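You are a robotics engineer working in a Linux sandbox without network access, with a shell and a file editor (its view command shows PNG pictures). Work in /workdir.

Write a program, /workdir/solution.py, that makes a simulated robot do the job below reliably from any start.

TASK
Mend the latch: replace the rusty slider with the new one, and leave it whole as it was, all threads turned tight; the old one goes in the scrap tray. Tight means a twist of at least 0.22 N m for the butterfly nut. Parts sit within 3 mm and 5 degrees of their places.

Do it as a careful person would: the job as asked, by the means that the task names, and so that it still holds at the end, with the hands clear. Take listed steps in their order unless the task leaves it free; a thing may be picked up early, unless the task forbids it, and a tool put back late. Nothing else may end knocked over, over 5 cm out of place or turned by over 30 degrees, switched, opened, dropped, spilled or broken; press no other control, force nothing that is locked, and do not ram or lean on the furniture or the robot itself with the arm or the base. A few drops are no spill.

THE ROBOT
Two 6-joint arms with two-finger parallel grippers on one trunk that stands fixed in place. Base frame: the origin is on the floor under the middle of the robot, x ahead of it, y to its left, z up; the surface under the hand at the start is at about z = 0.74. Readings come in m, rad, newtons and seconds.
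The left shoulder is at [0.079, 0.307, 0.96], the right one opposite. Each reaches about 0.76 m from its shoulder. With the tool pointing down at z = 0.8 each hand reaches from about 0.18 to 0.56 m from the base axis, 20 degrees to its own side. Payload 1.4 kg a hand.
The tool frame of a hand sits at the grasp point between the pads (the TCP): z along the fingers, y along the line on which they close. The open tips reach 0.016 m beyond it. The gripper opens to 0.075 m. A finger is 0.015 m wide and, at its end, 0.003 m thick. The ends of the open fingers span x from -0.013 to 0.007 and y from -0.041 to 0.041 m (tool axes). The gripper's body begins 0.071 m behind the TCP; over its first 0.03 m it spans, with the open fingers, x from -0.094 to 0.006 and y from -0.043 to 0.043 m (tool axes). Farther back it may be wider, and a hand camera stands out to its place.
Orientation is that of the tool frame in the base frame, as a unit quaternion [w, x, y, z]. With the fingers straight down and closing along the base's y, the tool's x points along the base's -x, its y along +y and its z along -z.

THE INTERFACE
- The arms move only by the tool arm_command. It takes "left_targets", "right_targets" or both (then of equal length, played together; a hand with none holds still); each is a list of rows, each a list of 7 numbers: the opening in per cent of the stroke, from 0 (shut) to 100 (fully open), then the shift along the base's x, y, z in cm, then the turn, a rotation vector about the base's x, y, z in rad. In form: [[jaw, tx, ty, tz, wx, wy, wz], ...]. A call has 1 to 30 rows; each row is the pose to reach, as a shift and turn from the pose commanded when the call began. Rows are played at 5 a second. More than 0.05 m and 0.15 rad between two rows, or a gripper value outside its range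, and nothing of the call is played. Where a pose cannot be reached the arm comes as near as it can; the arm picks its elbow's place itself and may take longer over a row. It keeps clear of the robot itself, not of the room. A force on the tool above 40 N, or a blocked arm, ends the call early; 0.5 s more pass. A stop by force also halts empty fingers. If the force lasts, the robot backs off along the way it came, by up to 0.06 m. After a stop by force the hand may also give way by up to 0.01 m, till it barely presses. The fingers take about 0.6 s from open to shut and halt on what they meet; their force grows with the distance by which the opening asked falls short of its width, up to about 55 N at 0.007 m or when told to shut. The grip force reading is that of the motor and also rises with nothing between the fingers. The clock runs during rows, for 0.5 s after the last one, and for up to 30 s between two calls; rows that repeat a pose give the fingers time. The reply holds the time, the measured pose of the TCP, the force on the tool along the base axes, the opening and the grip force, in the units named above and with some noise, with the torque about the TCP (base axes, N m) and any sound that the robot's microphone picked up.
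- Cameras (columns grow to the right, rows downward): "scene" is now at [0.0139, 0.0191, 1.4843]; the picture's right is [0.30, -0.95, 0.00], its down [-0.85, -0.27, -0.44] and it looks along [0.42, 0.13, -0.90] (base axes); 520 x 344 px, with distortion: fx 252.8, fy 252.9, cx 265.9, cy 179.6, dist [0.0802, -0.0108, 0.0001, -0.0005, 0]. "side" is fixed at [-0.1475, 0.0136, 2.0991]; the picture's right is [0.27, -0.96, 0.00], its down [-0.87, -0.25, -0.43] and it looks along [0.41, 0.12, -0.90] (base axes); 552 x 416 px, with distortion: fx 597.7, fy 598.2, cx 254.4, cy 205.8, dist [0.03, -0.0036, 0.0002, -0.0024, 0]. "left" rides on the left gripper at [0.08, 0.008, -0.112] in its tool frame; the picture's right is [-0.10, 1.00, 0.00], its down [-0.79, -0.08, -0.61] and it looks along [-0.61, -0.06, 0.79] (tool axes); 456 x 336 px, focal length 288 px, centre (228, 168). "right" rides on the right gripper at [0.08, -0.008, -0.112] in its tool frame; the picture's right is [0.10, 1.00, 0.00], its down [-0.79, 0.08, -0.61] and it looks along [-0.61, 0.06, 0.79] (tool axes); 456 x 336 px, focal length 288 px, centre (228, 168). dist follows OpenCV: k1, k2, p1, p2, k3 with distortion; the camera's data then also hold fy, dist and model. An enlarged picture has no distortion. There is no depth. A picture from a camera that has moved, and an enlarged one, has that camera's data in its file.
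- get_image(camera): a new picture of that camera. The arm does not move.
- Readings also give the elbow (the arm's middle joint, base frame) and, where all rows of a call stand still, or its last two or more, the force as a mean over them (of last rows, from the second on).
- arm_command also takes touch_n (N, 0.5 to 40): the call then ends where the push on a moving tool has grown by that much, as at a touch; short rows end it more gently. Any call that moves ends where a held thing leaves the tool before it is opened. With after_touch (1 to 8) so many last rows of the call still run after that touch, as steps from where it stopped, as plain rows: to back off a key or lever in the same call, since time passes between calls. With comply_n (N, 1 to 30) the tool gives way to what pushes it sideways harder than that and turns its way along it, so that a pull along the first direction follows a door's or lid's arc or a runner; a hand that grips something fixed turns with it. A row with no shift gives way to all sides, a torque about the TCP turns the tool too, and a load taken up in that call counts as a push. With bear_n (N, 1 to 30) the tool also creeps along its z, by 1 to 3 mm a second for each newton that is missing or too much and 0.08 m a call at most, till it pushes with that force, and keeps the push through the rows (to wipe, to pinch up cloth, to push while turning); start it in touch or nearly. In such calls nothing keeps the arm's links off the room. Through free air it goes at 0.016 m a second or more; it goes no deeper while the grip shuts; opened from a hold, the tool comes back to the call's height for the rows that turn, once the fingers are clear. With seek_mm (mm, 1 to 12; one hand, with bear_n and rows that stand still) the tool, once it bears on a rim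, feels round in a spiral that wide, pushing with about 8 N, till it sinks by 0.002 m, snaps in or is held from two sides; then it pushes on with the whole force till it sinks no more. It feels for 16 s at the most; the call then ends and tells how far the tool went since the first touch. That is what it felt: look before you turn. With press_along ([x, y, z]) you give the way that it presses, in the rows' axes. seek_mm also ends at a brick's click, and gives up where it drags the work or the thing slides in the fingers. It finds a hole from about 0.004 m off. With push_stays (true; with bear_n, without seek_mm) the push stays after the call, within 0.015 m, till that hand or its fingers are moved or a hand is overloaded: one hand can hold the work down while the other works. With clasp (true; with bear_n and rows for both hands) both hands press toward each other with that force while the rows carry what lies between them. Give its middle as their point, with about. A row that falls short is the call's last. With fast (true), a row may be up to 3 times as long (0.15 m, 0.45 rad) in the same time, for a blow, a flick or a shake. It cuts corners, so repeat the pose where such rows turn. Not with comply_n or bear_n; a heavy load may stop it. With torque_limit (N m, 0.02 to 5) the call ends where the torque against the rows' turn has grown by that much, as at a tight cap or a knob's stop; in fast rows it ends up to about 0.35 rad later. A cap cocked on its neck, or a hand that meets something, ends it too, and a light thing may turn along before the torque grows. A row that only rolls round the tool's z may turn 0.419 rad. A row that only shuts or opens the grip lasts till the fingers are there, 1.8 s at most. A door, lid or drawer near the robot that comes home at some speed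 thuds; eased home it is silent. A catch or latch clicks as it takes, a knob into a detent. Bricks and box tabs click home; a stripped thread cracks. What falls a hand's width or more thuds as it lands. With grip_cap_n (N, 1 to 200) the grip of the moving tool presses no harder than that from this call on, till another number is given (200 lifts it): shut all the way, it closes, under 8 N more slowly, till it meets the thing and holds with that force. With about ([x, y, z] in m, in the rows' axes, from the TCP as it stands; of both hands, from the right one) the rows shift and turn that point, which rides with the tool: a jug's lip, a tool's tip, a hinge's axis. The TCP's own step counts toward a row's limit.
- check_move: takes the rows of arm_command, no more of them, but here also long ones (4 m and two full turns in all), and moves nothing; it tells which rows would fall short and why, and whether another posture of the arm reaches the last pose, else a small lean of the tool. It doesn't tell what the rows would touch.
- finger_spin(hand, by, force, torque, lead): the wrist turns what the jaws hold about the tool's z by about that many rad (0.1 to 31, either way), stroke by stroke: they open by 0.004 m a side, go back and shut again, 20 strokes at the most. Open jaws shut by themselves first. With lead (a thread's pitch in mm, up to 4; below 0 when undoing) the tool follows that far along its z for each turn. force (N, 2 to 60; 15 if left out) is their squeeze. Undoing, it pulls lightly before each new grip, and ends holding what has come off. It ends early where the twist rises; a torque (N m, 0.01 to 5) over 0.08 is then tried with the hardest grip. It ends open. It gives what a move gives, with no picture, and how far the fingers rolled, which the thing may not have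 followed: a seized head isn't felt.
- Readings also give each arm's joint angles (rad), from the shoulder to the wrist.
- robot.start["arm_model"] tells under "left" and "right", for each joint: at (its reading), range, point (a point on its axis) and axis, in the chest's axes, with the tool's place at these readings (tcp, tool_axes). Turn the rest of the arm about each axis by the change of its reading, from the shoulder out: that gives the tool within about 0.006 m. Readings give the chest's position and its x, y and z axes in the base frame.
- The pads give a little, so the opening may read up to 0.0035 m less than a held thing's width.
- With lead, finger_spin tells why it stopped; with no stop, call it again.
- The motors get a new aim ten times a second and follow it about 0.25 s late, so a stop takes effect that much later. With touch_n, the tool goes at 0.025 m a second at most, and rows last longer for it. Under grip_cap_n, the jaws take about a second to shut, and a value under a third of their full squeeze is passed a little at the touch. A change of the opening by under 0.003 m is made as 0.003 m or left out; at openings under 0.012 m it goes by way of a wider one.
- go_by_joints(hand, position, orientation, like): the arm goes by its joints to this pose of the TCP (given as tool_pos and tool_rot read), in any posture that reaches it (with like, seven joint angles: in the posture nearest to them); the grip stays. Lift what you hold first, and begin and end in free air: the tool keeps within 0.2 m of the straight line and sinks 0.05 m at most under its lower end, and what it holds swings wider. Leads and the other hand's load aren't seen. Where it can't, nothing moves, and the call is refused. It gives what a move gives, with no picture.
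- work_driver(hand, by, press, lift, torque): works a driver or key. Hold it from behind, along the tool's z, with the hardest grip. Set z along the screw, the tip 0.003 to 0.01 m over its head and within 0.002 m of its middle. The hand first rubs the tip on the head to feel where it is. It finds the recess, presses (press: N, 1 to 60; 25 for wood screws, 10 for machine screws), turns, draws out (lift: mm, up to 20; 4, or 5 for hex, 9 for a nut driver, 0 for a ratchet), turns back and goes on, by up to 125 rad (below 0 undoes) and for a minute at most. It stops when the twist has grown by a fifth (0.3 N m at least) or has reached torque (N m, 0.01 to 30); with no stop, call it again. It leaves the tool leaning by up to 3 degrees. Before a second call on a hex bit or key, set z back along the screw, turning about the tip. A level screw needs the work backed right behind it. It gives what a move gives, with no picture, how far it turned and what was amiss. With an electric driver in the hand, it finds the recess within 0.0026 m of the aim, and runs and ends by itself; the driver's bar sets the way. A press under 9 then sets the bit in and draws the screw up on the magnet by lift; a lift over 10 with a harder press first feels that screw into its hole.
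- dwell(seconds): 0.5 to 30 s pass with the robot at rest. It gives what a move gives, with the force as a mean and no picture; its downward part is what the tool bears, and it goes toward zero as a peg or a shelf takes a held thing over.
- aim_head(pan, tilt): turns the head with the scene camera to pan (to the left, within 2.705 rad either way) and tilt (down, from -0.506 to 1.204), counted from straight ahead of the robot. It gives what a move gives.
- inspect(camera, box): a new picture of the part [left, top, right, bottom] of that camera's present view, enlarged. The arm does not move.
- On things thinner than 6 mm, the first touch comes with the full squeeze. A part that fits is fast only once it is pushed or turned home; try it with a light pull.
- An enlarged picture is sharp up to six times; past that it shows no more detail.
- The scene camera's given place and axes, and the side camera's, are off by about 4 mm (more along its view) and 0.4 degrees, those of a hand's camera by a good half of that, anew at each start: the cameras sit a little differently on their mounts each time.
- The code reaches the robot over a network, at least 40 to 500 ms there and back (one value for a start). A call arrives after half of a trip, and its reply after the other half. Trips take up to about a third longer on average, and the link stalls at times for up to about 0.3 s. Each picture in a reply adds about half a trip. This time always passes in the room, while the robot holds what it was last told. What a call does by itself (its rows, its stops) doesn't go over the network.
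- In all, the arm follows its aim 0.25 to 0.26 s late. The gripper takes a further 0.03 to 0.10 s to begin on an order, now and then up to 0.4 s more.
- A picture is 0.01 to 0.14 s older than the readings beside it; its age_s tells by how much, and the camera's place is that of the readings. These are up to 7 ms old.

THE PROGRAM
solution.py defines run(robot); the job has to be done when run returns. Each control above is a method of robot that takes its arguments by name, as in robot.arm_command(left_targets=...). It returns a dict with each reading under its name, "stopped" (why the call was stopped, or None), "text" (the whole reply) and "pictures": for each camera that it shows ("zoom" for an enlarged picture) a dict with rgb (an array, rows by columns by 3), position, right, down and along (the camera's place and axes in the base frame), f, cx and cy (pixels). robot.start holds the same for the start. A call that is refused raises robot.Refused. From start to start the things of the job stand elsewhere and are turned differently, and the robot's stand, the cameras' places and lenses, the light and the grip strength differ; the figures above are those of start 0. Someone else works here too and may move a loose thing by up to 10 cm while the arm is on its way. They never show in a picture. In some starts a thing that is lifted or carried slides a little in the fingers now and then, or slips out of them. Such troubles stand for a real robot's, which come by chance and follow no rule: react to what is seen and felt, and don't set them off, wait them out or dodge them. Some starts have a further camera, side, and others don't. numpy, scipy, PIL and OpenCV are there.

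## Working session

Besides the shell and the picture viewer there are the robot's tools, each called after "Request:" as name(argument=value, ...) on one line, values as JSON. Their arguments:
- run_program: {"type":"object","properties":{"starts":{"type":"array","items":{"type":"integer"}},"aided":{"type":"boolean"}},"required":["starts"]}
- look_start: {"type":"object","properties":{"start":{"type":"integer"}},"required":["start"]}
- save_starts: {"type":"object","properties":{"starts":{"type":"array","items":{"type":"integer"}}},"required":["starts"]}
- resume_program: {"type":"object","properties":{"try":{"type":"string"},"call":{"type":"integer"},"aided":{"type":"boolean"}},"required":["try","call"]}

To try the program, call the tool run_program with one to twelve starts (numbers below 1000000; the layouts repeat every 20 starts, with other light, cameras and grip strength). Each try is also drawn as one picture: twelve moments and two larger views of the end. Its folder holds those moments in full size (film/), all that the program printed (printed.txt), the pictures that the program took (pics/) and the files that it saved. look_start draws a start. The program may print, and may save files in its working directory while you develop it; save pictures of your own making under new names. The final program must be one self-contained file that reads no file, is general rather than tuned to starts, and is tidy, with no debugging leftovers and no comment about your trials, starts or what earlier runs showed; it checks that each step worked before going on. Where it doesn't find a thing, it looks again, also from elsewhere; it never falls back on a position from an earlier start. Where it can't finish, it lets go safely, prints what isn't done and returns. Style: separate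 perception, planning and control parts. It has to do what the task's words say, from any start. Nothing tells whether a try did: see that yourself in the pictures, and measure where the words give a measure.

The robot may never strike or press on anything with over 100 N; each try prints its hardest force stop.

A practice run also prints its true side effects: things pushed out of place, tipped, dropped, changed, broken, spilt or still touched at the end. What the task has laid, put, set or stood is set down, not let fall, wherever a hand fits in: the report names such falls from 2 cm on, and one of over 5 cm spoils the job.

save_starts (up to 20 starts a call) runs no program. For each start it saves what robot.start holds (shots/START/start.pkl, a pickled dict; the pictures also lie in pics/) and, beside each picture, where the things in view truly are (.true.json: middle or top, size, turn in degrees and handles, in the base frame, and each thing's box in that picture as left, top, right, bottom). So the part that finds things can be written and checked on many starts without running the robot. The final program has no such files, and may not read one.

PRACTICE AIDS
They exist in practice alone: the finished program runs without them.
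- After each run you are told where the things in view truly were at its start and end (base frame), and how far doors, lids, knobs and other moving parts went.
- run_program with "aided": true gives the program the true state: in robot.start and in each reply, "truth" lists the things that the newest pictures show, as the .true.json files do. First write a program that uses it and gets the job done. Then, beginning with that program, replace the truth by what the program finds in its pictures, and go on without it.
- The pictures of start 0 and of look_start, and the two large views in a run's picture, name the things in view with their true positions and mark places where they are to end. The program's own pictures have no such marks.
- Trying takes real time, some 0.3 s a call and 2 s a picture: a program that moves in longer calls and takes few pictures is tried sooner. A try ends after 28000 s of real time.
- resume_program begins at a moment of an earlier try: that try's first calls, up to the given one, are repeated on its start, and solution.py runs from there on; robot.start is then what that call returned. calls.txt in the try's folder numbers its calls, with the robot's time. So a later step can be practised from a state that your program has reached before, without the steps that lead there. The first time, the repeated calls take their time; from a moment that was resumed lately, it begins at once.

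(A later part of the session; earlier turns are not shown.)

```bash
cd /workdir && cat src/r_arm.py src/s_hand.py
```

```text
# ======================================================================================
# Control 1: one arm
# ======================================================================================

class Arm:
    """Moves a hand to true poses, though its joints are soft, stick, and are read with an error."""

    STROKE = 75 * MM
    STIFFNESS = np.array([80, 80, 80, 11, 11, 10])
    FAULTS = np.r_[np.array([0.6, 0.8, 1.2, 2.5, 1.5, 1.5]) * DEG, 5 * MM, 5 * MM, 3 * MM, [0.5 * DEG] * 3]
    WIGGLES = np.array([7, 16, 19, 13, 12, 9]) * 1e-3 * np.array(list(itertools.product((1, -1), repeat=6)))[:32]

    def __init__(self, robot, side):
        self.robot, self.side = robot, side
        start = robot.start
        self.chain = Chain(start["arm_model"][side], frame(start["chest position"], start["chest axes"]))
        self.note(start)
        self.command = self.read
        self.jaw = self.width
        self.faults = np.zeros(12)  # in units of FAULTS: what takes the hand from its reading to where it is seen
        self.trim = np.zeros(6)  # from where the unloaded hand comes to rest to its command
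        self.efforts = []  # forces (base axes) that the hand is to exert, each with its point (hand's frame)
        self.sounds = ""

    def note(self, reply):
        def value(name):
            return np.array(reply[f"{self.side}_{name}"], float)
        turn = Rotation.from_quat(np.roll(value("tool_rot"), -1)).as_matrix()
        self.read = pose(value("tool_pos"), turn) @ TOOL_TO_HAND
        self.width, self.force, self.torque = float(value("width")), value("ft_force"), value("ft_torque")

    def fault_effects(self, read):
        """How errors of the six joints, and of the scene as a whole, shift and turn the hand."""
        return np.c_[self.chain.jacobian(read), np.eye(6)] * self.FAULTS

    @property
    def pose(self):
        """Where the hand truly is, as far as is known."""
        return nudged(self.read, self.fault_effects(self.read) @ self.faults)

    def correct(self, true_pose):
        for _ in range(2):
            self.faults = self.faults + np.linalg.pinv(self.fault_effects(self.read)) @ gap(self.pose, true_pose)

    def command_for(self, target):
        """The command under which the hand rests at a true pose while it exerts its efforts."""
        aim = target
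        for _ in range(3):
            aim = nudged(target, -self.fault_effects(aim) @ self.faults)
        wrench = sum((np.r_[force, np.cross(target[:3, :3] @ point, force)] for force, point in self.efforts), np.zeros(6))
        jacobian = self.chain.jacobian(aim)
        return nudged(aim, self.trim + jacobian @ (jacobian.T @ wrench / self.STIFFNESS))

    def play(self, commands):
        self.sounds = ""
        for first in range(0, len(commands), 25):
            rows, chunk = [], commands[first:first + 25]
            for command in chunk:
                step = gap(self.command @ inv(TOOL_TO_HAND), command @ inv(TOOL_TO_HAND))
                rows.append(np.r_[np.clip(100 * self.jaw / self.STROKE, 0, 100), 100 * step[:3], step[3:]].tolist())
            try:
                reply = self.robot.arm_command(**{f"{self.side}_targets": rows})
            except self.robot.Refused as refusal:
                raise Trouble(f"a move of the {self.side} arm was refused: {refusal}") from refusal
            self.note(reply)
            self.command = chunk[-1]
            self.sounds += "".join(line for line in reply["text"].splitlines() if line.startswith("heard"))
            if reply["stopped"] or "out of reach" in reply["text"]:
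                self.command = self.read
                raise Trouble(f"the {self.side} arm stopped: {reply['stopped'] or 'out of reach'}")

    def move(self, target, pace=20 * MM):
        """A plain move; it ends some millimetres off."""
        self.follow([(target, False)], pace)

    def follow(self, legs, pace):
        commands = [self.command]
        for target, swing in legs:
            commands += self.chain.between(commands[-1], self.command_for(target), pace, swing)
            commands += commands[-1:]
        self.play(commands[1:])

    def glide(self, *targets, pace=3 * MM):
        """An exact move: a wiggle, which leaves the finger ends nearly still, frees the joints from their friction."""
        commands = [self.command]
        for target in targets:
            commands += self.chain.between(commands[-1], self.command_for(target), pace)
        wiggles = self.WIGGLES @ self.chain.jacobian(commands[-1]).T
        wiggle = wiggles[np.linalg.norm(wiggles[:, :3], axis=1).argmin()]
        wiggle = wiggle * min(1, 0.027 / norm(wiggle[3:]))
        fading = [*np.linspace(2.6, 0.8, 11), 0]
        sizes = [1.8] * len(commands[1:]) + fading
        commands = commands[1:] + commands[-1:] * len(fading)
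        self.play([nudged(command, wiggle * size * (-1) ** i) for i, (command, size) in enumerate(zip(commands, sizes))])

    def settle(self, target, within=0.8 * MM, pace=3 * MM):
        """Bring the hand, in free air, to a target, and learn the trim on the way."""
        for attempt in range(4):
            self.glide(target, pace=pace)
            miss = gap(self.pose, target)
            self.trim += miss * (0.8 if norm(miss[:3]) > 2.5 * MM else 0.5)
            if norm(miss[:3]) < within * (1 + attempt / 3):
                break

    def set_jaw(self, width):
        self.jaw = width
        self.play([self.command] * 3)


# ======================================================================================
# Control 2: what a hand can do
# ======================================================================================

class Hand:
    """An arm with its camera and what it holds."""

    FAR, NEAR = 1.6, 0.6  # how doubtful the hand's pose is after a long and after a short move
    PECKS = np.array([(0, 0), (0, 0), (0.8, 0), (-0.4, 0.7), (-0.4, -0.7), (0.7, 1.2), (-1.4, 0), (0.7, -1.2)]) * MM
    TIGHT = 0.5  # N m as read, which leaves room for the joints' friction over the 0.22 N m that are asked

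    def __init__(self, robot, side, scene):
        self.arm, self.scene = Arm(robot, side), scene
        self.camera = HandCamera(robot, side, self.arm.read)
        self.calibrated = self.camera.calibrate(self.arm.width)
        self.load = self.hold = self.grip = None  # the held thing, its pose in the hand's frame, and the grip on it
        self.parked = False

    # ---- looking

    def own_shapes(self):
        hand = self.arm.pose
        return [(gripper_shape(self.arm.width), hand)] + ([(SHAPES[self.load], hand @ self.hold)] if self.load else [])

    def look(self, name, doubt):
        """Correct the hand's pose by a look at a free-lying thing; returns the picture."""
        arm, scene, view = self.arm, self.scene, self.camera.view()
        arm.read = self.camera.reading(view)
        for wide in (doubt, 2 * doubt) if arm.faults.any() else (2.5, 4):
            seen = self.camera.locate(view, arm.pose, scene.group(name), scene.pose(name), wide, self.own_shapes() + scene.others(name))
            if seen is not None:
                arm.correct(seen)
                return view
        raise Trouble(f"the {name} is not where it was")

    def look_at_part(self, name, spread):
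        """Where a part sits in its carrier."""
        view = self.look(self.scene.carrier(name), self.NEAR)
        place = self.scene.measure(name, view, self.arm.pose @ self.camera.mount, spread, self.own_shapes())
        if place is None:
            raise Trouble(f"the {name} is not to be seen in its place")
        return place

    def feel_load(self):
        if self.load and self.arm.width < self.grip.width - 4 * MM:
            name, self.load, self.arm.efforts = self.load, None, []
            raise Trouble(f"the {name} has slipped from the fingers")

    def see_load(self):
        self.feel_load()
        hold = self.camera.in_fingers(self.load, self.hold, self.arm.width)
        if hold is None:
            raise Trouble(f"the {self.load} is not to be seen in the fingers")
        self.hold = hold

    # ---- moving

    def travel(self, target):
        arm = self.arm
        legs = Space(self.scene.others()).route(arm.chain, arm.pose, target, max(arm.jaw, arm.width if self.load else 0), self.load, self.hold)
        self.parked = False
        arm.follow(legs, 20 * MM if self.load else 30 * MM)
        self.feel_load()

    def park(self):
        if not self.parked:
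            self.travel(self.arm.chain.parked)
            self.parked = True

    @property
    def low(self):
        return self.arm.pose[2, 3] < TABLE + 55 * MM or not (self.load or self.arm.jaw)

    def rise(self):
        self.arm.move(shift(z=HOVER) @ self.arm.pose, 8 * MM)
        self.feel_load()

    def carrying(self, T):
        """The hand's pose that puts the load at a pose."""
        return T @ inv(self.hold)

    def load_from(self, T):
        """The load's position in the frame T."""
        return (inv(T) @ self.arm.pose @ self.hold)[:3, 3]

    def bear(self, *pushes):
        """From the next move on, bear the load's weight and press down with each (force, point of the load)."""
        weight = [(-SLIDER_WEIGHT, SLIDER_MIDDLE)] if self.load in SLIDERS else []
        self.arm.efforts = [(-force * UP, apply(self.hold, point)) for force, point in [*weight, *pushes]]

    # ---- taking and leaving

    def grasp(self, name, grip):
        """Shut the fingers on a thing."""
        arm, scene = self.arm, self.scene
        root = scene.root(name)
        arm.jaw, self.grip = grip.opening, grip
        self.travel(shift(z=HOVER) @ scene.pose(name) @ grip.pose)
        self.calibrated = self.calibrated or self.camera.calibrate(arm.width)
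        self.look(root, self.FAR)
        above = SHAPES[name].top - grip.pose[2, 3] + 4 * MM
        arm.settle(shift(z=min(above, 28 * MM)) @ scene.pose(name) @ grip.pose, 2.5 * MM, 8 * MM)
        if name in SLIDERS and root != name:
            scene.put(name, self.look_at_part(name, [5 * MM, 0.5 * MM, 0.3 * MM] + [0.2 * DEG] * 3), root)
        else:
            self.look(root, self.NEAR)
        target = scene.pose(name) @ grip.pose
        arm.glide(target, pace=4 * MM)
        if norm(gap(arm.pose, target)[:3]) > 5 * MM:
            raise Trouble(f"the fingers do not get round the {name}")
        if norm(gap(arm.pose, target)[:3]) > 1.2 * MM:
            arm.settle(target, 1.2 * MM)
        arm.set_jaw(0)
        if abs(arm.width - grip.width) > 3.5 * MM:
            raise Trouble(f"the fingers have missed the {name}")

    def take(self, name, grip):
        self.grasp(name, grip)
        self.load, self.hold = name, inv(self.arm.pose) @ self.scene.pose(name)
        self.scene.take(name)

    def let_go(self, opening=None):
        """Ease off, open the fingers and lift them clear."""
        arm = self.arm
        self.load, arm.efforts = None, []
        arm.move(arm.pose, 5 * MM)
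        arm.set_jaw(opening or self.grip.opening)
        self.rise()

    def leave(self, spot):
        self.feel_load()
        self.scene.put(self.load, spot.place, spot.carrier)
        self.let_go(opening_at(spot, self.grip))

    def break_off(self):
        """Get into free air after a trouble; a load that sits in rails or in a hole is left there."""
        self.arm.play([self.arm.command])
        if self.load and self.arm.width < self.grip.width - 4 * MM:
            self.load = None
        if not self.load:
            return self.let_go() if self.low else None
        for carrier, places in (("plate", SEATS), ("holder", HOLES)):
            if self.load in places and self.scene.knows(carrier):
                x, y, z = self.load_from(self.scene.pose(carrier) @ places[self.load])
                if self.load in SLIDERS and max(abs(y), abs(z)) < 4 * MM and x > 10 * MM - SLIDE:
                    return self.leave(Spot(carrier, places[self.load] @ shift(x)))
                if self.load in PEGS and np.hypot(x, y) < 4 * MM and z < RIMS[self.load, carrier][0] / 2:
                    return self.leave(Spot(carrier, places[self.load] @ shift(z=max(z, 0))))
        return self.lift() if self.low else None

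    def lift(self):
        """Lift the load from what it lies on."""
        self.bear()
        self.rise()

    def set_down(self, spot, T):
        """Lower the load onto a spot, at pose T, till it rests there."""
        arm = self.arm
        self.travel(self.carrying(shift(z=HOVER) @ T))
        self.see_load()
        if spot.carrier:
            self.look(spot.carrier, self.FAR)
        arm.settle(self.carrying(shift(z=28 * MM) @ T), 3 * MM, 8 * MM)
        for depth in np.array([6, 13, 20]) * MM:
            arm.glide(self.carrying(shift(z=-depth) @ T), pace=4 * MM)
            self.feel_load()
            height = self.load_from(T)[2]
            if height > 3 * MM - depth:
                break
        if not 3 * MM - depth < height < 12 * MM:
            raise Trouble(f"the {self.load} does not come to rest where it should")
        off = inv(T) @ arm.pose @ self.hold
        self.leave(spot._replace(place=spot.place @ shift(*off[:2, 3]) @ spin(yaw_of(off))))

    # ---- lock and pin

    def draw_peg(self, carrier):
        """Pull the held peg straight out, and see that its carrier stays down."""
        arm, start = self.arm, self.arm.pose
        for pull in np.array([12, 22, 34, 48]) * MM:
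            arm.glide(shift(z=pull) @ start, pace=1.5 * MM)
            self.feel_load()
            if gap(start, arm.pose)[2] > pull - 6 * MM:
                break
        else:
            raise Trouble(f"the {self.load} does not come out")
        arm.glide(shift(z=max(pull, RIMS[self.load, carrier][0] + 10 * MM)) @ start, pace=2 * MM)
        self.see_load()
        self.look(carrier, self.NEAR)

    def insert_peg(self, spot, T):
        """Lead the held peg down its hole; where it lands on a rim, lift it, look again and try beside."""
        arm = self.arm

        def above(height, aside=(0, 0)):
            return self.carrying(shift(*aside, height) @ T)
        self.travel(above(HOVER))
        self.look(spot.carrier, self.FAR)
        for inner, rim in enumerate(RIMS[self.load, spot.carrier]):
            for attempt, aside in enumerate(self.PECKS):
                if attempt or not inner:
                    arm.settle(above(rim + 4 * MM, aside), 2 * MM, 6 * MM)
                    self.see_load()
                    self.look(spot.carrier, self.NEAR)
                    arm.settle(above(rim + 2.5 * MM, aside), 0.6 * MM)
                for depth in np.array([5, 11, 17] if inner else [6]) * MM:
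                    if self.load_from(T)[2] > rim - 3 * MM:
                        arm.glide(above(rim - depth, aside), pace=1.5 * MM)
                if self.load_from(T)[2] <= rim - 3 * MM:
                    break
            else:
                raise Trouble(f"the {self.load} does not find its hole")
        for depth in np.array([3, 9, 15]) * MM:
            arm.glide(above(-depth), pace=2 * MM)
            if self.load_from(T)[2] < 6 * MM:
                return
        raise Trouble(f"the {self.load} sticks in its hole")

    def push_home(self, T):
        """Press the held peg till it snaps in, and try it with a light pull."""
        arm = self.arm
        home = shift(z=-self.load_from(T)[2]) @ arm.pose
        for force in (8, 13, 18, 23, 27):
            self.bear((force, np.zeros(3)))
            arm.glide(home, pace=4 * MM)
            if "snap" in arm.sounds or force > 25:
                self.bear()
                arm.glide(home, pace=6 * MM)
                rest = self.load_from(T)[2]
                self.bear((-2, np.zeros(3)))
                arm.glide(home)
                if self.load_from(T)[2] - rest < 2.5 * MM:
                    return
        raise Trouble(f"the {self.load} does not snap in")

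    # ---- sliders

    def slide(self, seat, end):
        """Slide the held slider between its rails till it lies end from its seat."""
        arm, here = self.arm, self.load_from(seat)[0]
        for stop in np.linspace(here, end, int(abs(end - here) / (32 * MM)) + 2)[1:]:
            self.bear((4.5, (max(0, -stop - 50 * MM) * 0.8, 0, 0)))
            arm.glide(self.carrying(seat @ shift(stop)), pace=4 * MM)
            self.feel_load()
            if abs(self.load_from(seat)[0] - stop) > 14 * MM:
                arm.move(arm.pose, 5 * MM)
                return False
        return True

    def slide_to(self, seat, end, within):
        """Slide to the very point, against the friction that leaves the soft arm behind."""
        aim = end
        for _ in range(6):
            if not self.slide(seat, aim):
                break
            miss = end - self.load_from(seat)[0]
            if abs(miss) < within:
                return
            aim += 0.8 * miss
        raise Trouble(f"the {self.load} does not slide")

    def draw_slider(self, seat):
        self.slide_to(seat, -SLIDE, 4 * MM)
        self.lift()

    def enter_slider(self, seat):
        """Lay the held slider between the rails and push its tip under the cover, so far that it lies by itself."""
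        arm, entry, tip = self.arm, seat @ shift(-SLIDE), np.array([100 * MM, 0, 0])
        self.travel(self.carrying(shift(z=HOVER) @ entry))
        self.see_load()
        self.look("plate", self.FAR)
        for sway in np.array([3, 6, 9]) * MM:
            self.bear()
            arm.settle(self.carrying(shift(z=12 * MM) @ entry), 2 * MM, 6 * MM)
            self.see_load()
            self.look("plate", self.NEAR)
            arm.settle(self.carrying(shift(z=8 * MM) @ entry), 1 * MM)
            self.bear((1.0, tip))
            arm.glide(self.carrying(entry), *(self.carrying(entry @ shift(0, side * sway, -2 * MM)) for side in (1, -1, 0.5, -0.3, 0)), pace=1.5 * MM)
            if self.slide(seat, -SLIDE + 30 * MM) and self.slide(seat, -SLIDE + 55 * MM):
                self.leave(Spot("plate", SEATS[self.load] @ shift(self.load_from(seat)[0])))
                return
            self.slide(seat, -SLIDE - 4 * MM)
        raise Trouble(f"the {self.load} does not go under the cover")

    # ---- nuts

    def turn_nut(self, nut, grip):
        """One clockwise stroke on a nut; tells whether it ended tight."""
        arm = self.arm
        self.grasp(nut, grip)
        start, axis = arm.pose, shift(*self.scene.pose(nut)[:3, 3])
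        for angle in np.arange(0.08, 0.9, 0.06):
            arm.move(axis @ spin(-angle) @ inv(axis) @ start, 3 * MM)
            twist = arm.torque[2]
            if twist > self.TIGHT:
                break
        self.scene.put(nut, self.scene.places[nut][1] @ spin(gap(start, arm.pose)[5]), "plate")
        self.let_go()
        return twist > self.TIGHT
```

```bash
cd /workdir && cat src/m_chain.py src/n_space.py src/o_plan.py src/t_job.py
```

```text
# ======================================================================================
# Planning 1: the reach of an arm
# ======================================================================================

# The hand's frame lies between the finger ends: z up the fingers, y along their closing line.
TOOL_TO_HAND = pose((0, 0, 16 * MM), np.diag([-1.0, 1.0, -1.0]))


class Chain:
    """An arm: a swivel, three hinges in one upright plane, and a wrist that rolls and twists.

    Points in that plane are complex numbers: outward + 1j * height."""

    JOINTS = [0, 1, 3, 4, 5, 6]

    def __init__(self, model, chest):
        points = apply(chest, np.array(model["point"])[self.JOINTS])
        axes = unit(np.array(model["axis"])[self.JOINTS] @ chest[:3, :3].T)
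        hand = chest @ frame(model["tcp"], model["tool_axes"]) @ TOOL_TO_HAND
        wrist = points[5] + axes[5] * (axes[5] @ (points[4] - points[5]))
        self.base = points[0] * (1, 1, 0)
        self.wrist = apply(inv(hand), wrist)
        out = unit((wrist - self.base) * (1, 1, 0))
        self.shoulder, elbow, knuckle, wrist = (np.array([*points[1:4], wrist]) - self.base) @ (out + 1j * UP)
        self.upper, self.fore = abs(elbow - self.shoulder), abs(knuckle - elbow)
        self.knuckle = (knuckle - wrist) * np.exp(1j * np.arctan2(out @ hand[:3, 2], hand[2, 2]))
        angles, _, own_axes = self.posture(hand)
        travel = (np.array(model["range"]) - np.array(model["at"])[:, None])[self.JOINTS]
        self.limits = angles[:, None] + np.sort(travel * np.sign((axes * own_axes).sum(1))[:, None])

    def posture(self, T):
        """The six joints' angles, places and axes for one hand pose or an array of them."""
        x, y, z, at = np.moveaxis(T[..., :3, :], -1, 0)
        wrist = T[..., :3, :3] @ self.wrist + at
        out = unit((wrist - self.base) * (1, 1, 0))
        side, plane = np.cross(UP, out), out + 1j * UP
        nod = np.arctan2((out * z).sum(-1), z[..., 2])
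        knuckle = ((wrist - self.base) * plane).sum(-1) + self.knuckle * np.exp(-1j * nod)
        span = knuckle - self.shoulder
        bend = np.arccos(np.clip((abs(span) ** 2 - self.upper ** 2 - self.fore ** 2) / (2 * self.upper * self.fore), -1, 1))
        lift = np.angle(span) + np.angle(self.upper + self.fore * np.exp(1j * bend))
        angles = [np.arctan2(out[..., 1], out[..., 0]), -lift, bend, nod + lift - bend,
                  -np.arcsin((side * z).sum(-1).clip(-1, 1)), np.arctan2((side * x).sum(-1), (side * y).sum(-1))]

        def spatial(flat):
            return (np.conj(flat)[..., None] * plane).real
        hinges = [self.base + spatial(p) for p in
                  (0j, self.shoulder, self.shoulder + self.upper * np.exp(1j * lift), knuckle)]
        axes = [spatial(1j), side, side, side, spatial(np.exp(-1j * nod)), z]
        return np.stack(angles, -1), np.stack([*hinges, wrist, wrist], -2), np.stack(axes, -2)

    def jacobian(self, T):
        _, places, axes = self.posture(T)
        return np.c_[np.cross(axes, T[:3, 3] - places), axes].T

    def room(self, T):
        """How far (rad) the joints stay from their ends and from a straight elbow; below 0: out of reach."""
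        angles = self.posture(T)[0]
        to_ends = np.minimum(angles - self.limits[:, 0], self.limits[:, 1] - angles).min(-1)
        return np.minimum(to_ends, (angles[..., 2] - 0.25) / 2)

    def bearing(self, T):
        return np.arctan2(T[1, 3] - self.base[1], T[0, 3] - self.base[0])

    def between(self, A, B, pace, swing=False):
        """Hand poses from A to B, straight or swinging round the swivel; the wrist never passes its ends."""
        def numbers(T):
            bearing, heading = self.bearing(T), yaw_of(T)
            place = (bearing, norm((T[:3, 3] - self.base)[:2]), T[2, 3]) if swing else T[:3, 3]
            return np.r_[place, bearing + wrap(heading - bearing), rotvec(spin(-heading) @ T)]

        def hand(n):
            place = self.base + (n[1] * np.cos(n[0]), n[1] * np.sin(n[0]), n[2]) if swing else n[:3]
            return shift(*place) @ spin(n[3]) @ pose(turn=n[4:])
        a, b = numbers(A), numbers(B)
        length = norm((b - a)[:3] * (max(a[1], b[1]) if swing else 1, 1, 1))
        count = int(max(length / pace, norm((b - a)[3:]) / min(0.12, 15 * pace))) + 1
        return [hand(n) for n in np.linspace(a, b, count + 1)[1:]]

    @property
    def parked(self):
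        """A hand pose beside the robot, out of the other arm's way and of the head's sight."""
        return shift(*self.base) @ spin(np.sign(self.base[1]) * 80 * DEG) @ shift(0.22, 0, TABLE + 0.25)


# ======================================================================================
# Planning 2: keeping clear of things
# ======================================================================================

def lattice(*levels):
    """Points that fill a stack of rectangles (z, x0, x1, y0, y1 in mm), the closer the lower they lie."""
    levels, points = np.array(levels, float), []
    z = levels[0, 0]
    while z < levels[-1, 0]:
        spacing = 3 + 0.18 * z
        _, x0, x1, y0, y1 = (np.interp(z, levels[:, 0], column) for column in levels.T)
        points += itertools.product(*(np.linspace(a, b, int((b - a) / spacing) + 2) for a, b in ((x0, x1), (y0, y1))), [z])
        z += spacing
    return np.array(points) * MM


class Space:
    """The room that is left between some things, given as (shape, pose)."""

    FINGER = lattice((0, -6.5, 6.5, 0, 3), (26, -7, 29, 0, 8), (51, -7, 50, 0, 19), (68, -7, 64, 0, 22))
    BODY = np.vstack([lattice((68, -7, 94, -48, 48), (100, -7, 94, -62, 62), (130, 9, 79, -35, 35), (160, 9, 79, -35, 35)),
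                      lattice((100, -105, -55, -32, 32), (165, -105, -30, -32, 32))])

    def __init__(self, things):
        self.solids = [planes @ inv(T) for shape, T in things for planes in shape.solids]
        corners = [apply(T, c) for shape, T in things for c in shape.corners]
        self.bounds = np.array([(c.min(0) - 40 * MM, c.max(0) + 40 * MM) for c in corners])

    def clearance(self, points, margins=0.0):
        """The least distance from any point to any thing, less that point's margin; 30 mm at the most."""
        near = ((points > self.bounds[:, :1]) & (points < self.bounds[:, 1:])).all(2)
        margins = np.broadcast_to(margins, len(points))
        return min([30 * MM] + [((planes[:, :3] @ points[some].T + planes[:, 3:]).max(0) - margins[some]).min()
                                for planes, some in zip(self.solids, near) if some.any()])

    def around_hand(self, chain, T, opening):
        """The clearance of fingers, gripper, camera and wrist."""
        finger = self.FINGER + (0, opening / 2, 0)
        points = np.vstack([finger, finger * (1, -1, 1), self.BODY])
        _, places, axes = chain.posture(T)
        wrist = places[4] + np.outer(np.linspace(-60, 60, 5) * MM, axes[4])
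        return min(self.clearance(apply(T, points), 0.06 * points[:, 2]), self.clearance(wrist, 42 * MM),
                   apply(T, self.BODY)[:, 2].min() - TABLE - 6 * MM)

    def around_thing(self, name, T):
        points = SHAPES[name].points
        return self.clearance(apply(T, points[::len(points) // 120 + 1]))

    def route(self, chain, start, end, opening, load=None, hold=None):
        """The clearest way for a hand, as (pose, whether to swing there): up and in, across, and out and down."""
        def clearance(T):
            return min(self.around_hand(chain, T, opening), self.around_thing(load, T @ hold) if load else 1)

        def corner(T, level, radius):
            out = (T[:3, 3] - chain.base) * (1, 1, 0)
            return shift(*(out * min(0, radius / norm(out) - 1) + UP * max(0, TABLE + level - T[2, 3]))) @ T
        ends = [(T[:3, 3], clearance(T) - 1 * MM) for T in (start, end)]
        least_room = min(0.06, chain.room(start), chain.room(end)) - 0.01
        best, best_legs = -16 * MM, None
        for level, radius, swing in sorted(itertools.product((0, 0.1, 0.125, 0.16, 0.21), (0.6, 0.44, 0.38, 0.32, 0.26), (False, True)),
                                           key=lambda way: way[0] - way[1]):
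            legs = [(corner(start, level, radius), False), (corner(end, level, radius), swing), (end, False)]
            path = [start]
            for T, swung in legs:
                path += chain.between(path[-1], T, 20 * MM, swung)
            worst = 0 if chain.room(np.array(path)).min() > least_room else best
            for T in path[::2] + path[1::2]:
                if worst <= best:
                    break
                worst = min(worst, clearance(T) - min(18 * MM, *(gap_there + 0.3 * norm(T[:3, 3] - at) for at, gap_there in ends)))
            if worst > best:
                best, best_legs = worst, legs
            if best >= 0:
                break
        if best_legs is None:
            raise Trouble("there is no clear way for the hand")
        return best_legs


# ======================================================================================
# Planning 3: which hand takes a thing how, and where it is put down on the way
# ======================================================================================

Grip = namedtuple("Grip", "pose width opening cost")  # the hand's pose in the thing's frame
Spot = namedtuple("Spot", "carrier place cost", defaults=[0.0])  # a pose in a carrier, or (None) on the table
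HOVER = 48 * MM  # a hand comes and goes this far above its grip


def grips_for(name):
    def family(middle, depth, turns, width, opening, leans=(0, -10, 10, -20, 20, -30, 30, -40), cost=0.0):
        return [Grip(shift(*np.array(middle) * MM) @ spin(turn * DEG) @ pitch(lean * DEG) @ shift(z=-depth * MM),
                     width * MM, opening * MM, cost + (lean / 35) ** 2) for turn in turns for lean in leans]
    if name in SLIDERS:
        return family((-102, 0, 20), 10, (90, -90), 6, 26) + family((-7, 0, 7), 6.2, (0, 180), 30, 48, (0, -15, 15, -30), 2.0)
    if name in NUTS:
        return family((0, 0, 17), 7, (90, -90), 38, 55, (0, -10, 10, -20, 20))
    return {"lock": family((0, 0, 46), 7.5, range(0, 360, 15), 24, 40), "pin": family((0, 0, 31), 7.5, range(0, 360, 15), 15, 32),
            "holder": family((0, 0, 30), 10, (0, 180), 60, 75)}[name]


def opening_at(spot, grip):
    return grip.width + 10 * MM if spot.carrier == "tray" else grip.opening


def passage(name, spot):
    """The poses, in the spot's carrier, through which a thing is taken from a spot into free air."""
    poses = [spot.place]
    if name in NUTS:
        return [spot.place @ spin(-angle) for angle in (0, 0.4, 0.8)] + [shift(z=HOVER) @ spot.place @ spin(-0.6)]
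    if name in SLIDERS and spot.carrier == "plate":
        poses = [SEATS[name] @ shift(-part * SLIDE) for part in (0, 0.3, 0.6, 0.8, 1)]
    return poses + [shift(z=height) @ poses[-1] for height in (HOVER / 2, HOVER)]


class Planner:
    """Chooses hands, grips and resting places."""

    CHANGE = 3.0  # the cost of putting a thing down and taking it anew

    def __init__(self, scene, chains):
        self.scene, self.chains = scene, chains

    def poses(self, name, spot):
        return (self.scene.pose(spot.carrier) if spot.carrier else np.eye(4)) @ np.array(passage(name, spot))

    def rests(self, name, xs, ys, yaws):
        """Those of a grid of poses at which a thing finds room on the table."""
        free = self.scene.ground.copy()
        for shape, T in self.scene.others(name, "robot"):
            corners = (apply(T, np.vstack(shape.corners))[:, 1::-1] - (Chart.YS[0], Chart.XS[0])) / Chart.GRAIN
            cv2.fillConvexPoly(free, cv2.convexHull(np.rint(corners).astype(np.int32)), 0)
        x, y, yaw = (a.reshape(-1, 1) for a in np.meshgrid(xs, ys, yaws))
        half_length, half_width = SHAPES[name].points[:, :2].max(0)
        along = np.linspace(-1, 1, 9) * (half_length - 0.6 * half_width)
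        margin = Chart.at(Chart.depths(free), x + along * np.cos(yaw), y + along * np.sin(yaw)).min(1) - half_width
        return [Spot(None, pose((x[i, 0], y[i, 0], TABLE), (0, 0, yaw[i, 0])), max(0, 1.6 - margin[i] / (20 * MM)))
                for i in np.flatnonzero(margin > 11 * MM)]

    def reach_costs(self, poses, ways):
        """For things' passages (n, m, 4, 4) and each (side, grip): how hard the arm has to stretch."""
        room = np.array([self.chains[side].room(poses @ grip.pose).min(1) for side, grip in ways]).T
        return np.where(room > 0.09, (np.maximum(0.32 - room, 0) / 0.14) ** 2, np.inf)

    def clutter_cost(self, name, spot, side, grip, space):
        """How narrowly hand and thing pass the other things at a spot."""
        poses, chain, opening = self.poses(name, spot), self.chains[side], opening_at(spot, grip)
        if min(space.around_hand(chain, T @ grip.pose, opening) for T in [*poses, shift(z=HOVER) @ poses[0]]) < 0.5 * MM:
            return np.inf
        space = Space(self.scene.others(name, spot.carrier)) if spot.carrier else space
        least = min(min(space.around_hand(chain, T @ grip.pose, opening), space.around_thing(name, T)) for T in poses)
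        return np.inf if least < 3 * MM else (max(0, 15 * MM - least) / (8 * MM)) ** 2

    def choose_grip(self, name):
        """The best (side, grip) for working on a thing where it is, and its cost."""
        spot, space = Spot(*self.scene.places[name]), Space(self.scene.others(name))
        ways = list(itertools.product(self.chains, grips_for(name)))
        costs = self.reach_costs(self.poses(name, spot)[None], ways)[0] + [grip.cost for _, grip in ways]
        for k in np.flatnonzero(costs < np.inf):
            costs[k] += self.clutter_cost(name, spot, *ways[k], space)
        return (*ways[costs.argmin()], costs.min())

    def next_move(self, name, goals, held=None):
        """The first (side, grip, spot) of the cheapest chain of moves that takes a thing to one of the goals.

        held is the (side, grip) of a thing that is in a hand already."""
        ways, space = list(itertools.product(self.chains, grips_for(name))) + [held] * bool(held), Space(self.scene.others(name))
        groups = [goals[:1] if held else [Spot(*self.scene.places[name])], goals]
        if name in SLIDERS:
            groups.append(self.rests(name, np.arange(0.2, 0.62, 0.02), np.arange(-0.36, 0.76, 0.015), np.arange(0, 360, 10) * DEG))
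        spots = [spot for group in groups for spot in group]
        costs = np.vstack([self.reach_costs(np.array([self.poses(name, spot) for spot in group]), ways) for group in groups if group])
        costs += np.add.outer([spot.cost for spot in spots], [grip.cost for _, grip in ways]) / 2
        checked = set()
        if held:
            costs[0, :-1], costs[0, -1], checked = np.inf, 0, {(0, len(ways) - 1)}
        while True:
            chain = self._cheapest(costs, len(goals))
            if not chain:
                raise Trouble(f"no hand can take the {name} where it has to go")
            unchecked = [pair for pair in chain if pair not in checked]
            if not unchecked:
                return (*ways[chain[1][1]], spots[chain[1][0]])
            for i, k in unchecked:
                costs[i, k] += self.clutter_cost(name, spots[i], *ways[k], space)
            checked.update(unchecked)

    def _cheapest(self, costs, goals):
        """The (spot, way) pairs, taking and putting in turn, from spot 0 to one of the next few spots."""
        to_go = np.full(len(costs), np.inf)
        to_go[1:1 + goals] = 0
        stages = []
        for _ in range(4):
            putting = costs + to_go[:, None]
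            taking = costs + putting.min(0)
            stages.append((taking, putting))
            to_go = np.minimum(to_go, taking.min(1) + self.CHANGE)
        chain, at = [], 0
        while to_go[0] < np.inf and not 1 <= at <= goals:
            taking, putting = stages.pop()
            way = taking[at].argmin()
            chain += [(at, way), (putting[:, way].argmin(), way)]
            at = chain[-1][0]
        return chain

    def goals(self, name, carrier):
        """The spots that a thing may end at in a carrier."""
        if carrier == "tray":
            return [Spot(carrier, shift(0, y * MM, 4 * MM) @ spin((way + turn) * DEG) @ shift(5 * MM), abs(y) / 20 + abs(turn) / 10)
                    for way in (0, 180) for y, turn in ((0, 0), (-14, 0), (14, 0), (0, -8), (0, 8))]
        if name in SLIDERS:
            return [Spot(carrier, SEATS[name])]
        place = HOLES[name] if carrier == "holder" else SEATS[name]
        return [Spot(carrier, place @ spin(turn * DEG), 20.0 * (carrier == "plate" and turn > 0)) for turn in range(0, 360, 15)]

    def holder_goals(self):
        """If the holder, with the pegs in it, would be in the way of the sliders: spots near by where it is not."""
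        name, here = "rusty slider", self.scene.pose("holder")
        finger = Space.FINGER + (0, grips_for(name)[0].opening / 2, 0)
        fingers = apply(grips_for(name)[0].pose, np.vstack([finger * (x, y, 1) for x in (-1, 1) for y in (-1, 1)]))
        swept = np.vstack([apply(T, np.vstack([fingers, SHAPES[name].points])) for T in self.poses(name, Spot("plate", SEATS[name]))])

        def clearance(T):
            return Space([(SHAPES["holder"], T)] + [(SHAPES[peg], T @ HOLES[peg]) for peg in PEGS]).clearance(swept)
        if clearance(here) > 8 * MM:
            return []
        steps = np.arange(-100, 101, 5) * MM
        spots = [spot._replace(cost=spot.cost + norm(gap(here, spot.place)[:3]) / (3 * MM))
                 for spot in self.rests("holder", here[0, 3] + steps, here[1, 3] + steps, [yaw_of(here)])]
        clear = (spot for spot in sorted(spots, key=lambda spot: spot.cost) if clearance(spot.place) > 12 * MM)
        return list(itertools.islice(clear, 20))


# ======================================================================================
# Control 3: the job
# ======================================================================================

class Job:
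    """With lock and pin out, a slider runs free under the cover, so the cover stays on."""

    TRIES = 4

    def __init__(self, robot):
        self.scene = Scene()
        self.lookout = Lookout(robot, self.scene)
        self.hands = {side: Hand(robot, side, self.scene) for side in ("left", "right")}
        self.planner = Planner(self.scene, {side: hand.arm.chain for side, hand in self.hands.items()})

    def steps(self):
        return [("making room for the slider", self.make_room),
                ("taking the lock out", lambda: self.put_into("holder", "lock")),
                ("taking the pin out", lambda: self.put_into("holder", "pin")),
                ("putting the rusty slider into the scrap tray", lambda: self.put_into("tray", "rusty slider")),
                ("putting the new slider in", lambda: self.put_into("plate", "new slider")),
                ("sliding the new slider to its place", self.seat_slider),
                ("putting the pin back", lambda: self.put_into("plate", "pin")),
                ("tightening the first nut", lambda: self.tighten(NUTS[0])),
                ("tightening the second nut", lambda: self.tighten(NUTS[1])),
                ("putting the lock back", lambda: self.put_into("plate", "lock")),
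                ("the last look", self.check)]

    def run(self):
        steps, failures, sure = self.steps(), 0, False
        while steps and failures < self.TRIES:
            try:
                if not sure:
                    self.free_hands()
                    self.survey()
                steps[0][1]()
                steps, failures, sure = steps[1:], 0, True
            except Trouble as trouble:
                print(f"Trouble in {steps[0][0]}: {trouble}.")
                failures, sure = failures + 1, False
        self.free_hands()
        print(f"Not done: {', '.join(text for text, _ in steps)}." if steps else "The latch is mended.")

    def hand(self, side):
        """The hand that is to work next; the other one gets out of its way."""
        for other in self.hands.keys() - {side}:
            self.hands[other].park()
        return self.hands[side]

    def holding(self, name):
        return next((hand for hand in self.hands.values() if hand.load == name), None)

    def free_hands(self):
        for hand in self.hands.values():
            if not hand.parked:
                hand.break_off()
                hand.park()

    def survey(self):
        loose = [name for name in ("plate", "tray", *LEAFLETS, "holder", *SLIDERS)
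                 if not self.scene.carrier(name) and not self.holding(name)]
        missing = set(self.lookout.survey(loose)) - set(LEAFLETS)
        missing |= {peg for peg in PEGS if not self.scene.knows(peg) and not self.holding(peg)}
        if missing:
            raise Trouble(f"the {' and the '.join(sorted(missing))} cannot be found")

    def move(self, name, side, grip, spot):
        """Take a thing from where it is to a spot."""
        hand, source = self.hand(side), self.scene.carrier(name)
        if not hand.load:
            hand.take(name, grip)
            if name in PEGS:
                hand.draw_peg(source)
            elif source == "plate":
                hand.draw_slider(self.scene.pose("plate") @ SEATS[name])
            else:
                hand.lift()
        end = self.planner.poses(name, spot)[0]
        if name in PEGS:
            hand.insert_peg(spot, end)
            if spot.carrier == "plate":
                hand.push_home(end)
            hand.leave(spot)
        elif spot.carrier == "plate":
            hand.enter_slider(end)
        else:
            hand.set_down(spot, end)

    def bring(self, name, goals):
        """Take a thing to one of the goals, by way of the table where one grip does not serve."""
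        for _ in range(6):
            hand = self.holding(name)
            held = hand and (hand.arm.side, hand.grip._replace(pose=inv(hand.hold)))
            side, grip, spot = self.planner.next_move(name, goals, held)
            self.move(name, side, grip, spot)
            if any(spot is goal for goal in goals):
                return
        raise Trouble(f"the {name} gets no nearer to its place")

    def put_into(self, carrier, name):
        if self.scene.carrier(name) != carrier or name in PEGS and carrier == "plate":
            self.bring(name, self.planner.goals(name, carrier))

    def make_room(self):
        goals = self.planner.holder_goals()
        if goals:
            self.bring("holder", goals)

    def work_on(self, name):
        side, grip, cost = self.planner.choose_grip(name)
        if cost == np.inf:
            raise Trouble(f"no hand gets at the {name}")
        return self.hand(side), grip

    def seat_slider(self):
        name = "new slider"
        for _ in range(3):
            hand, grip = self.work_on(name)
            seat = self.scene.pose("plate") @ SEATS[name]
            hand.take(name, grip)
            if hand.load_from(seat)[0] < -10 * MM:
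                hand.slide_to(seat, -8 * MM, 7 * MM)
            hand.look("plate", hand.NEAR)
            hand.slide_to(seat, 0, 0.5 * MM)
            hand.leave(Spot("plate", SEATS[name]))
            self.scene.put(name, hand.look_at_part(name, [3 * MM, 0.5 * MM, 0.3 * MM] + [0.2 * DEG] * 3), "plate")
            if abs(gap(SEATS[name], self.scene.places[name][1])[0]) < 1.0 * MM:
                return
        raise Trouble("the new slider does not come to its place")

    def tighten(self, nut):
        for _ in range(12):
            hand, grip = self.work_on(nut)
            if hand.turn_nut(nut, grip):
                return
        raise Trouble(f"the {nut} does not get tight")

    def check(self):
        self.free_hands()
        self.survey()
        for name in ("new slider", "pin", "lock", *NUTS, "rusty slider"):
            self.lookout.zoom(self.scene.pose(name)[:3, 3] + UP * 0.02, SHAPES[name].radius + 40 * MM)


def run(robot):
    Job(robot).run()
```

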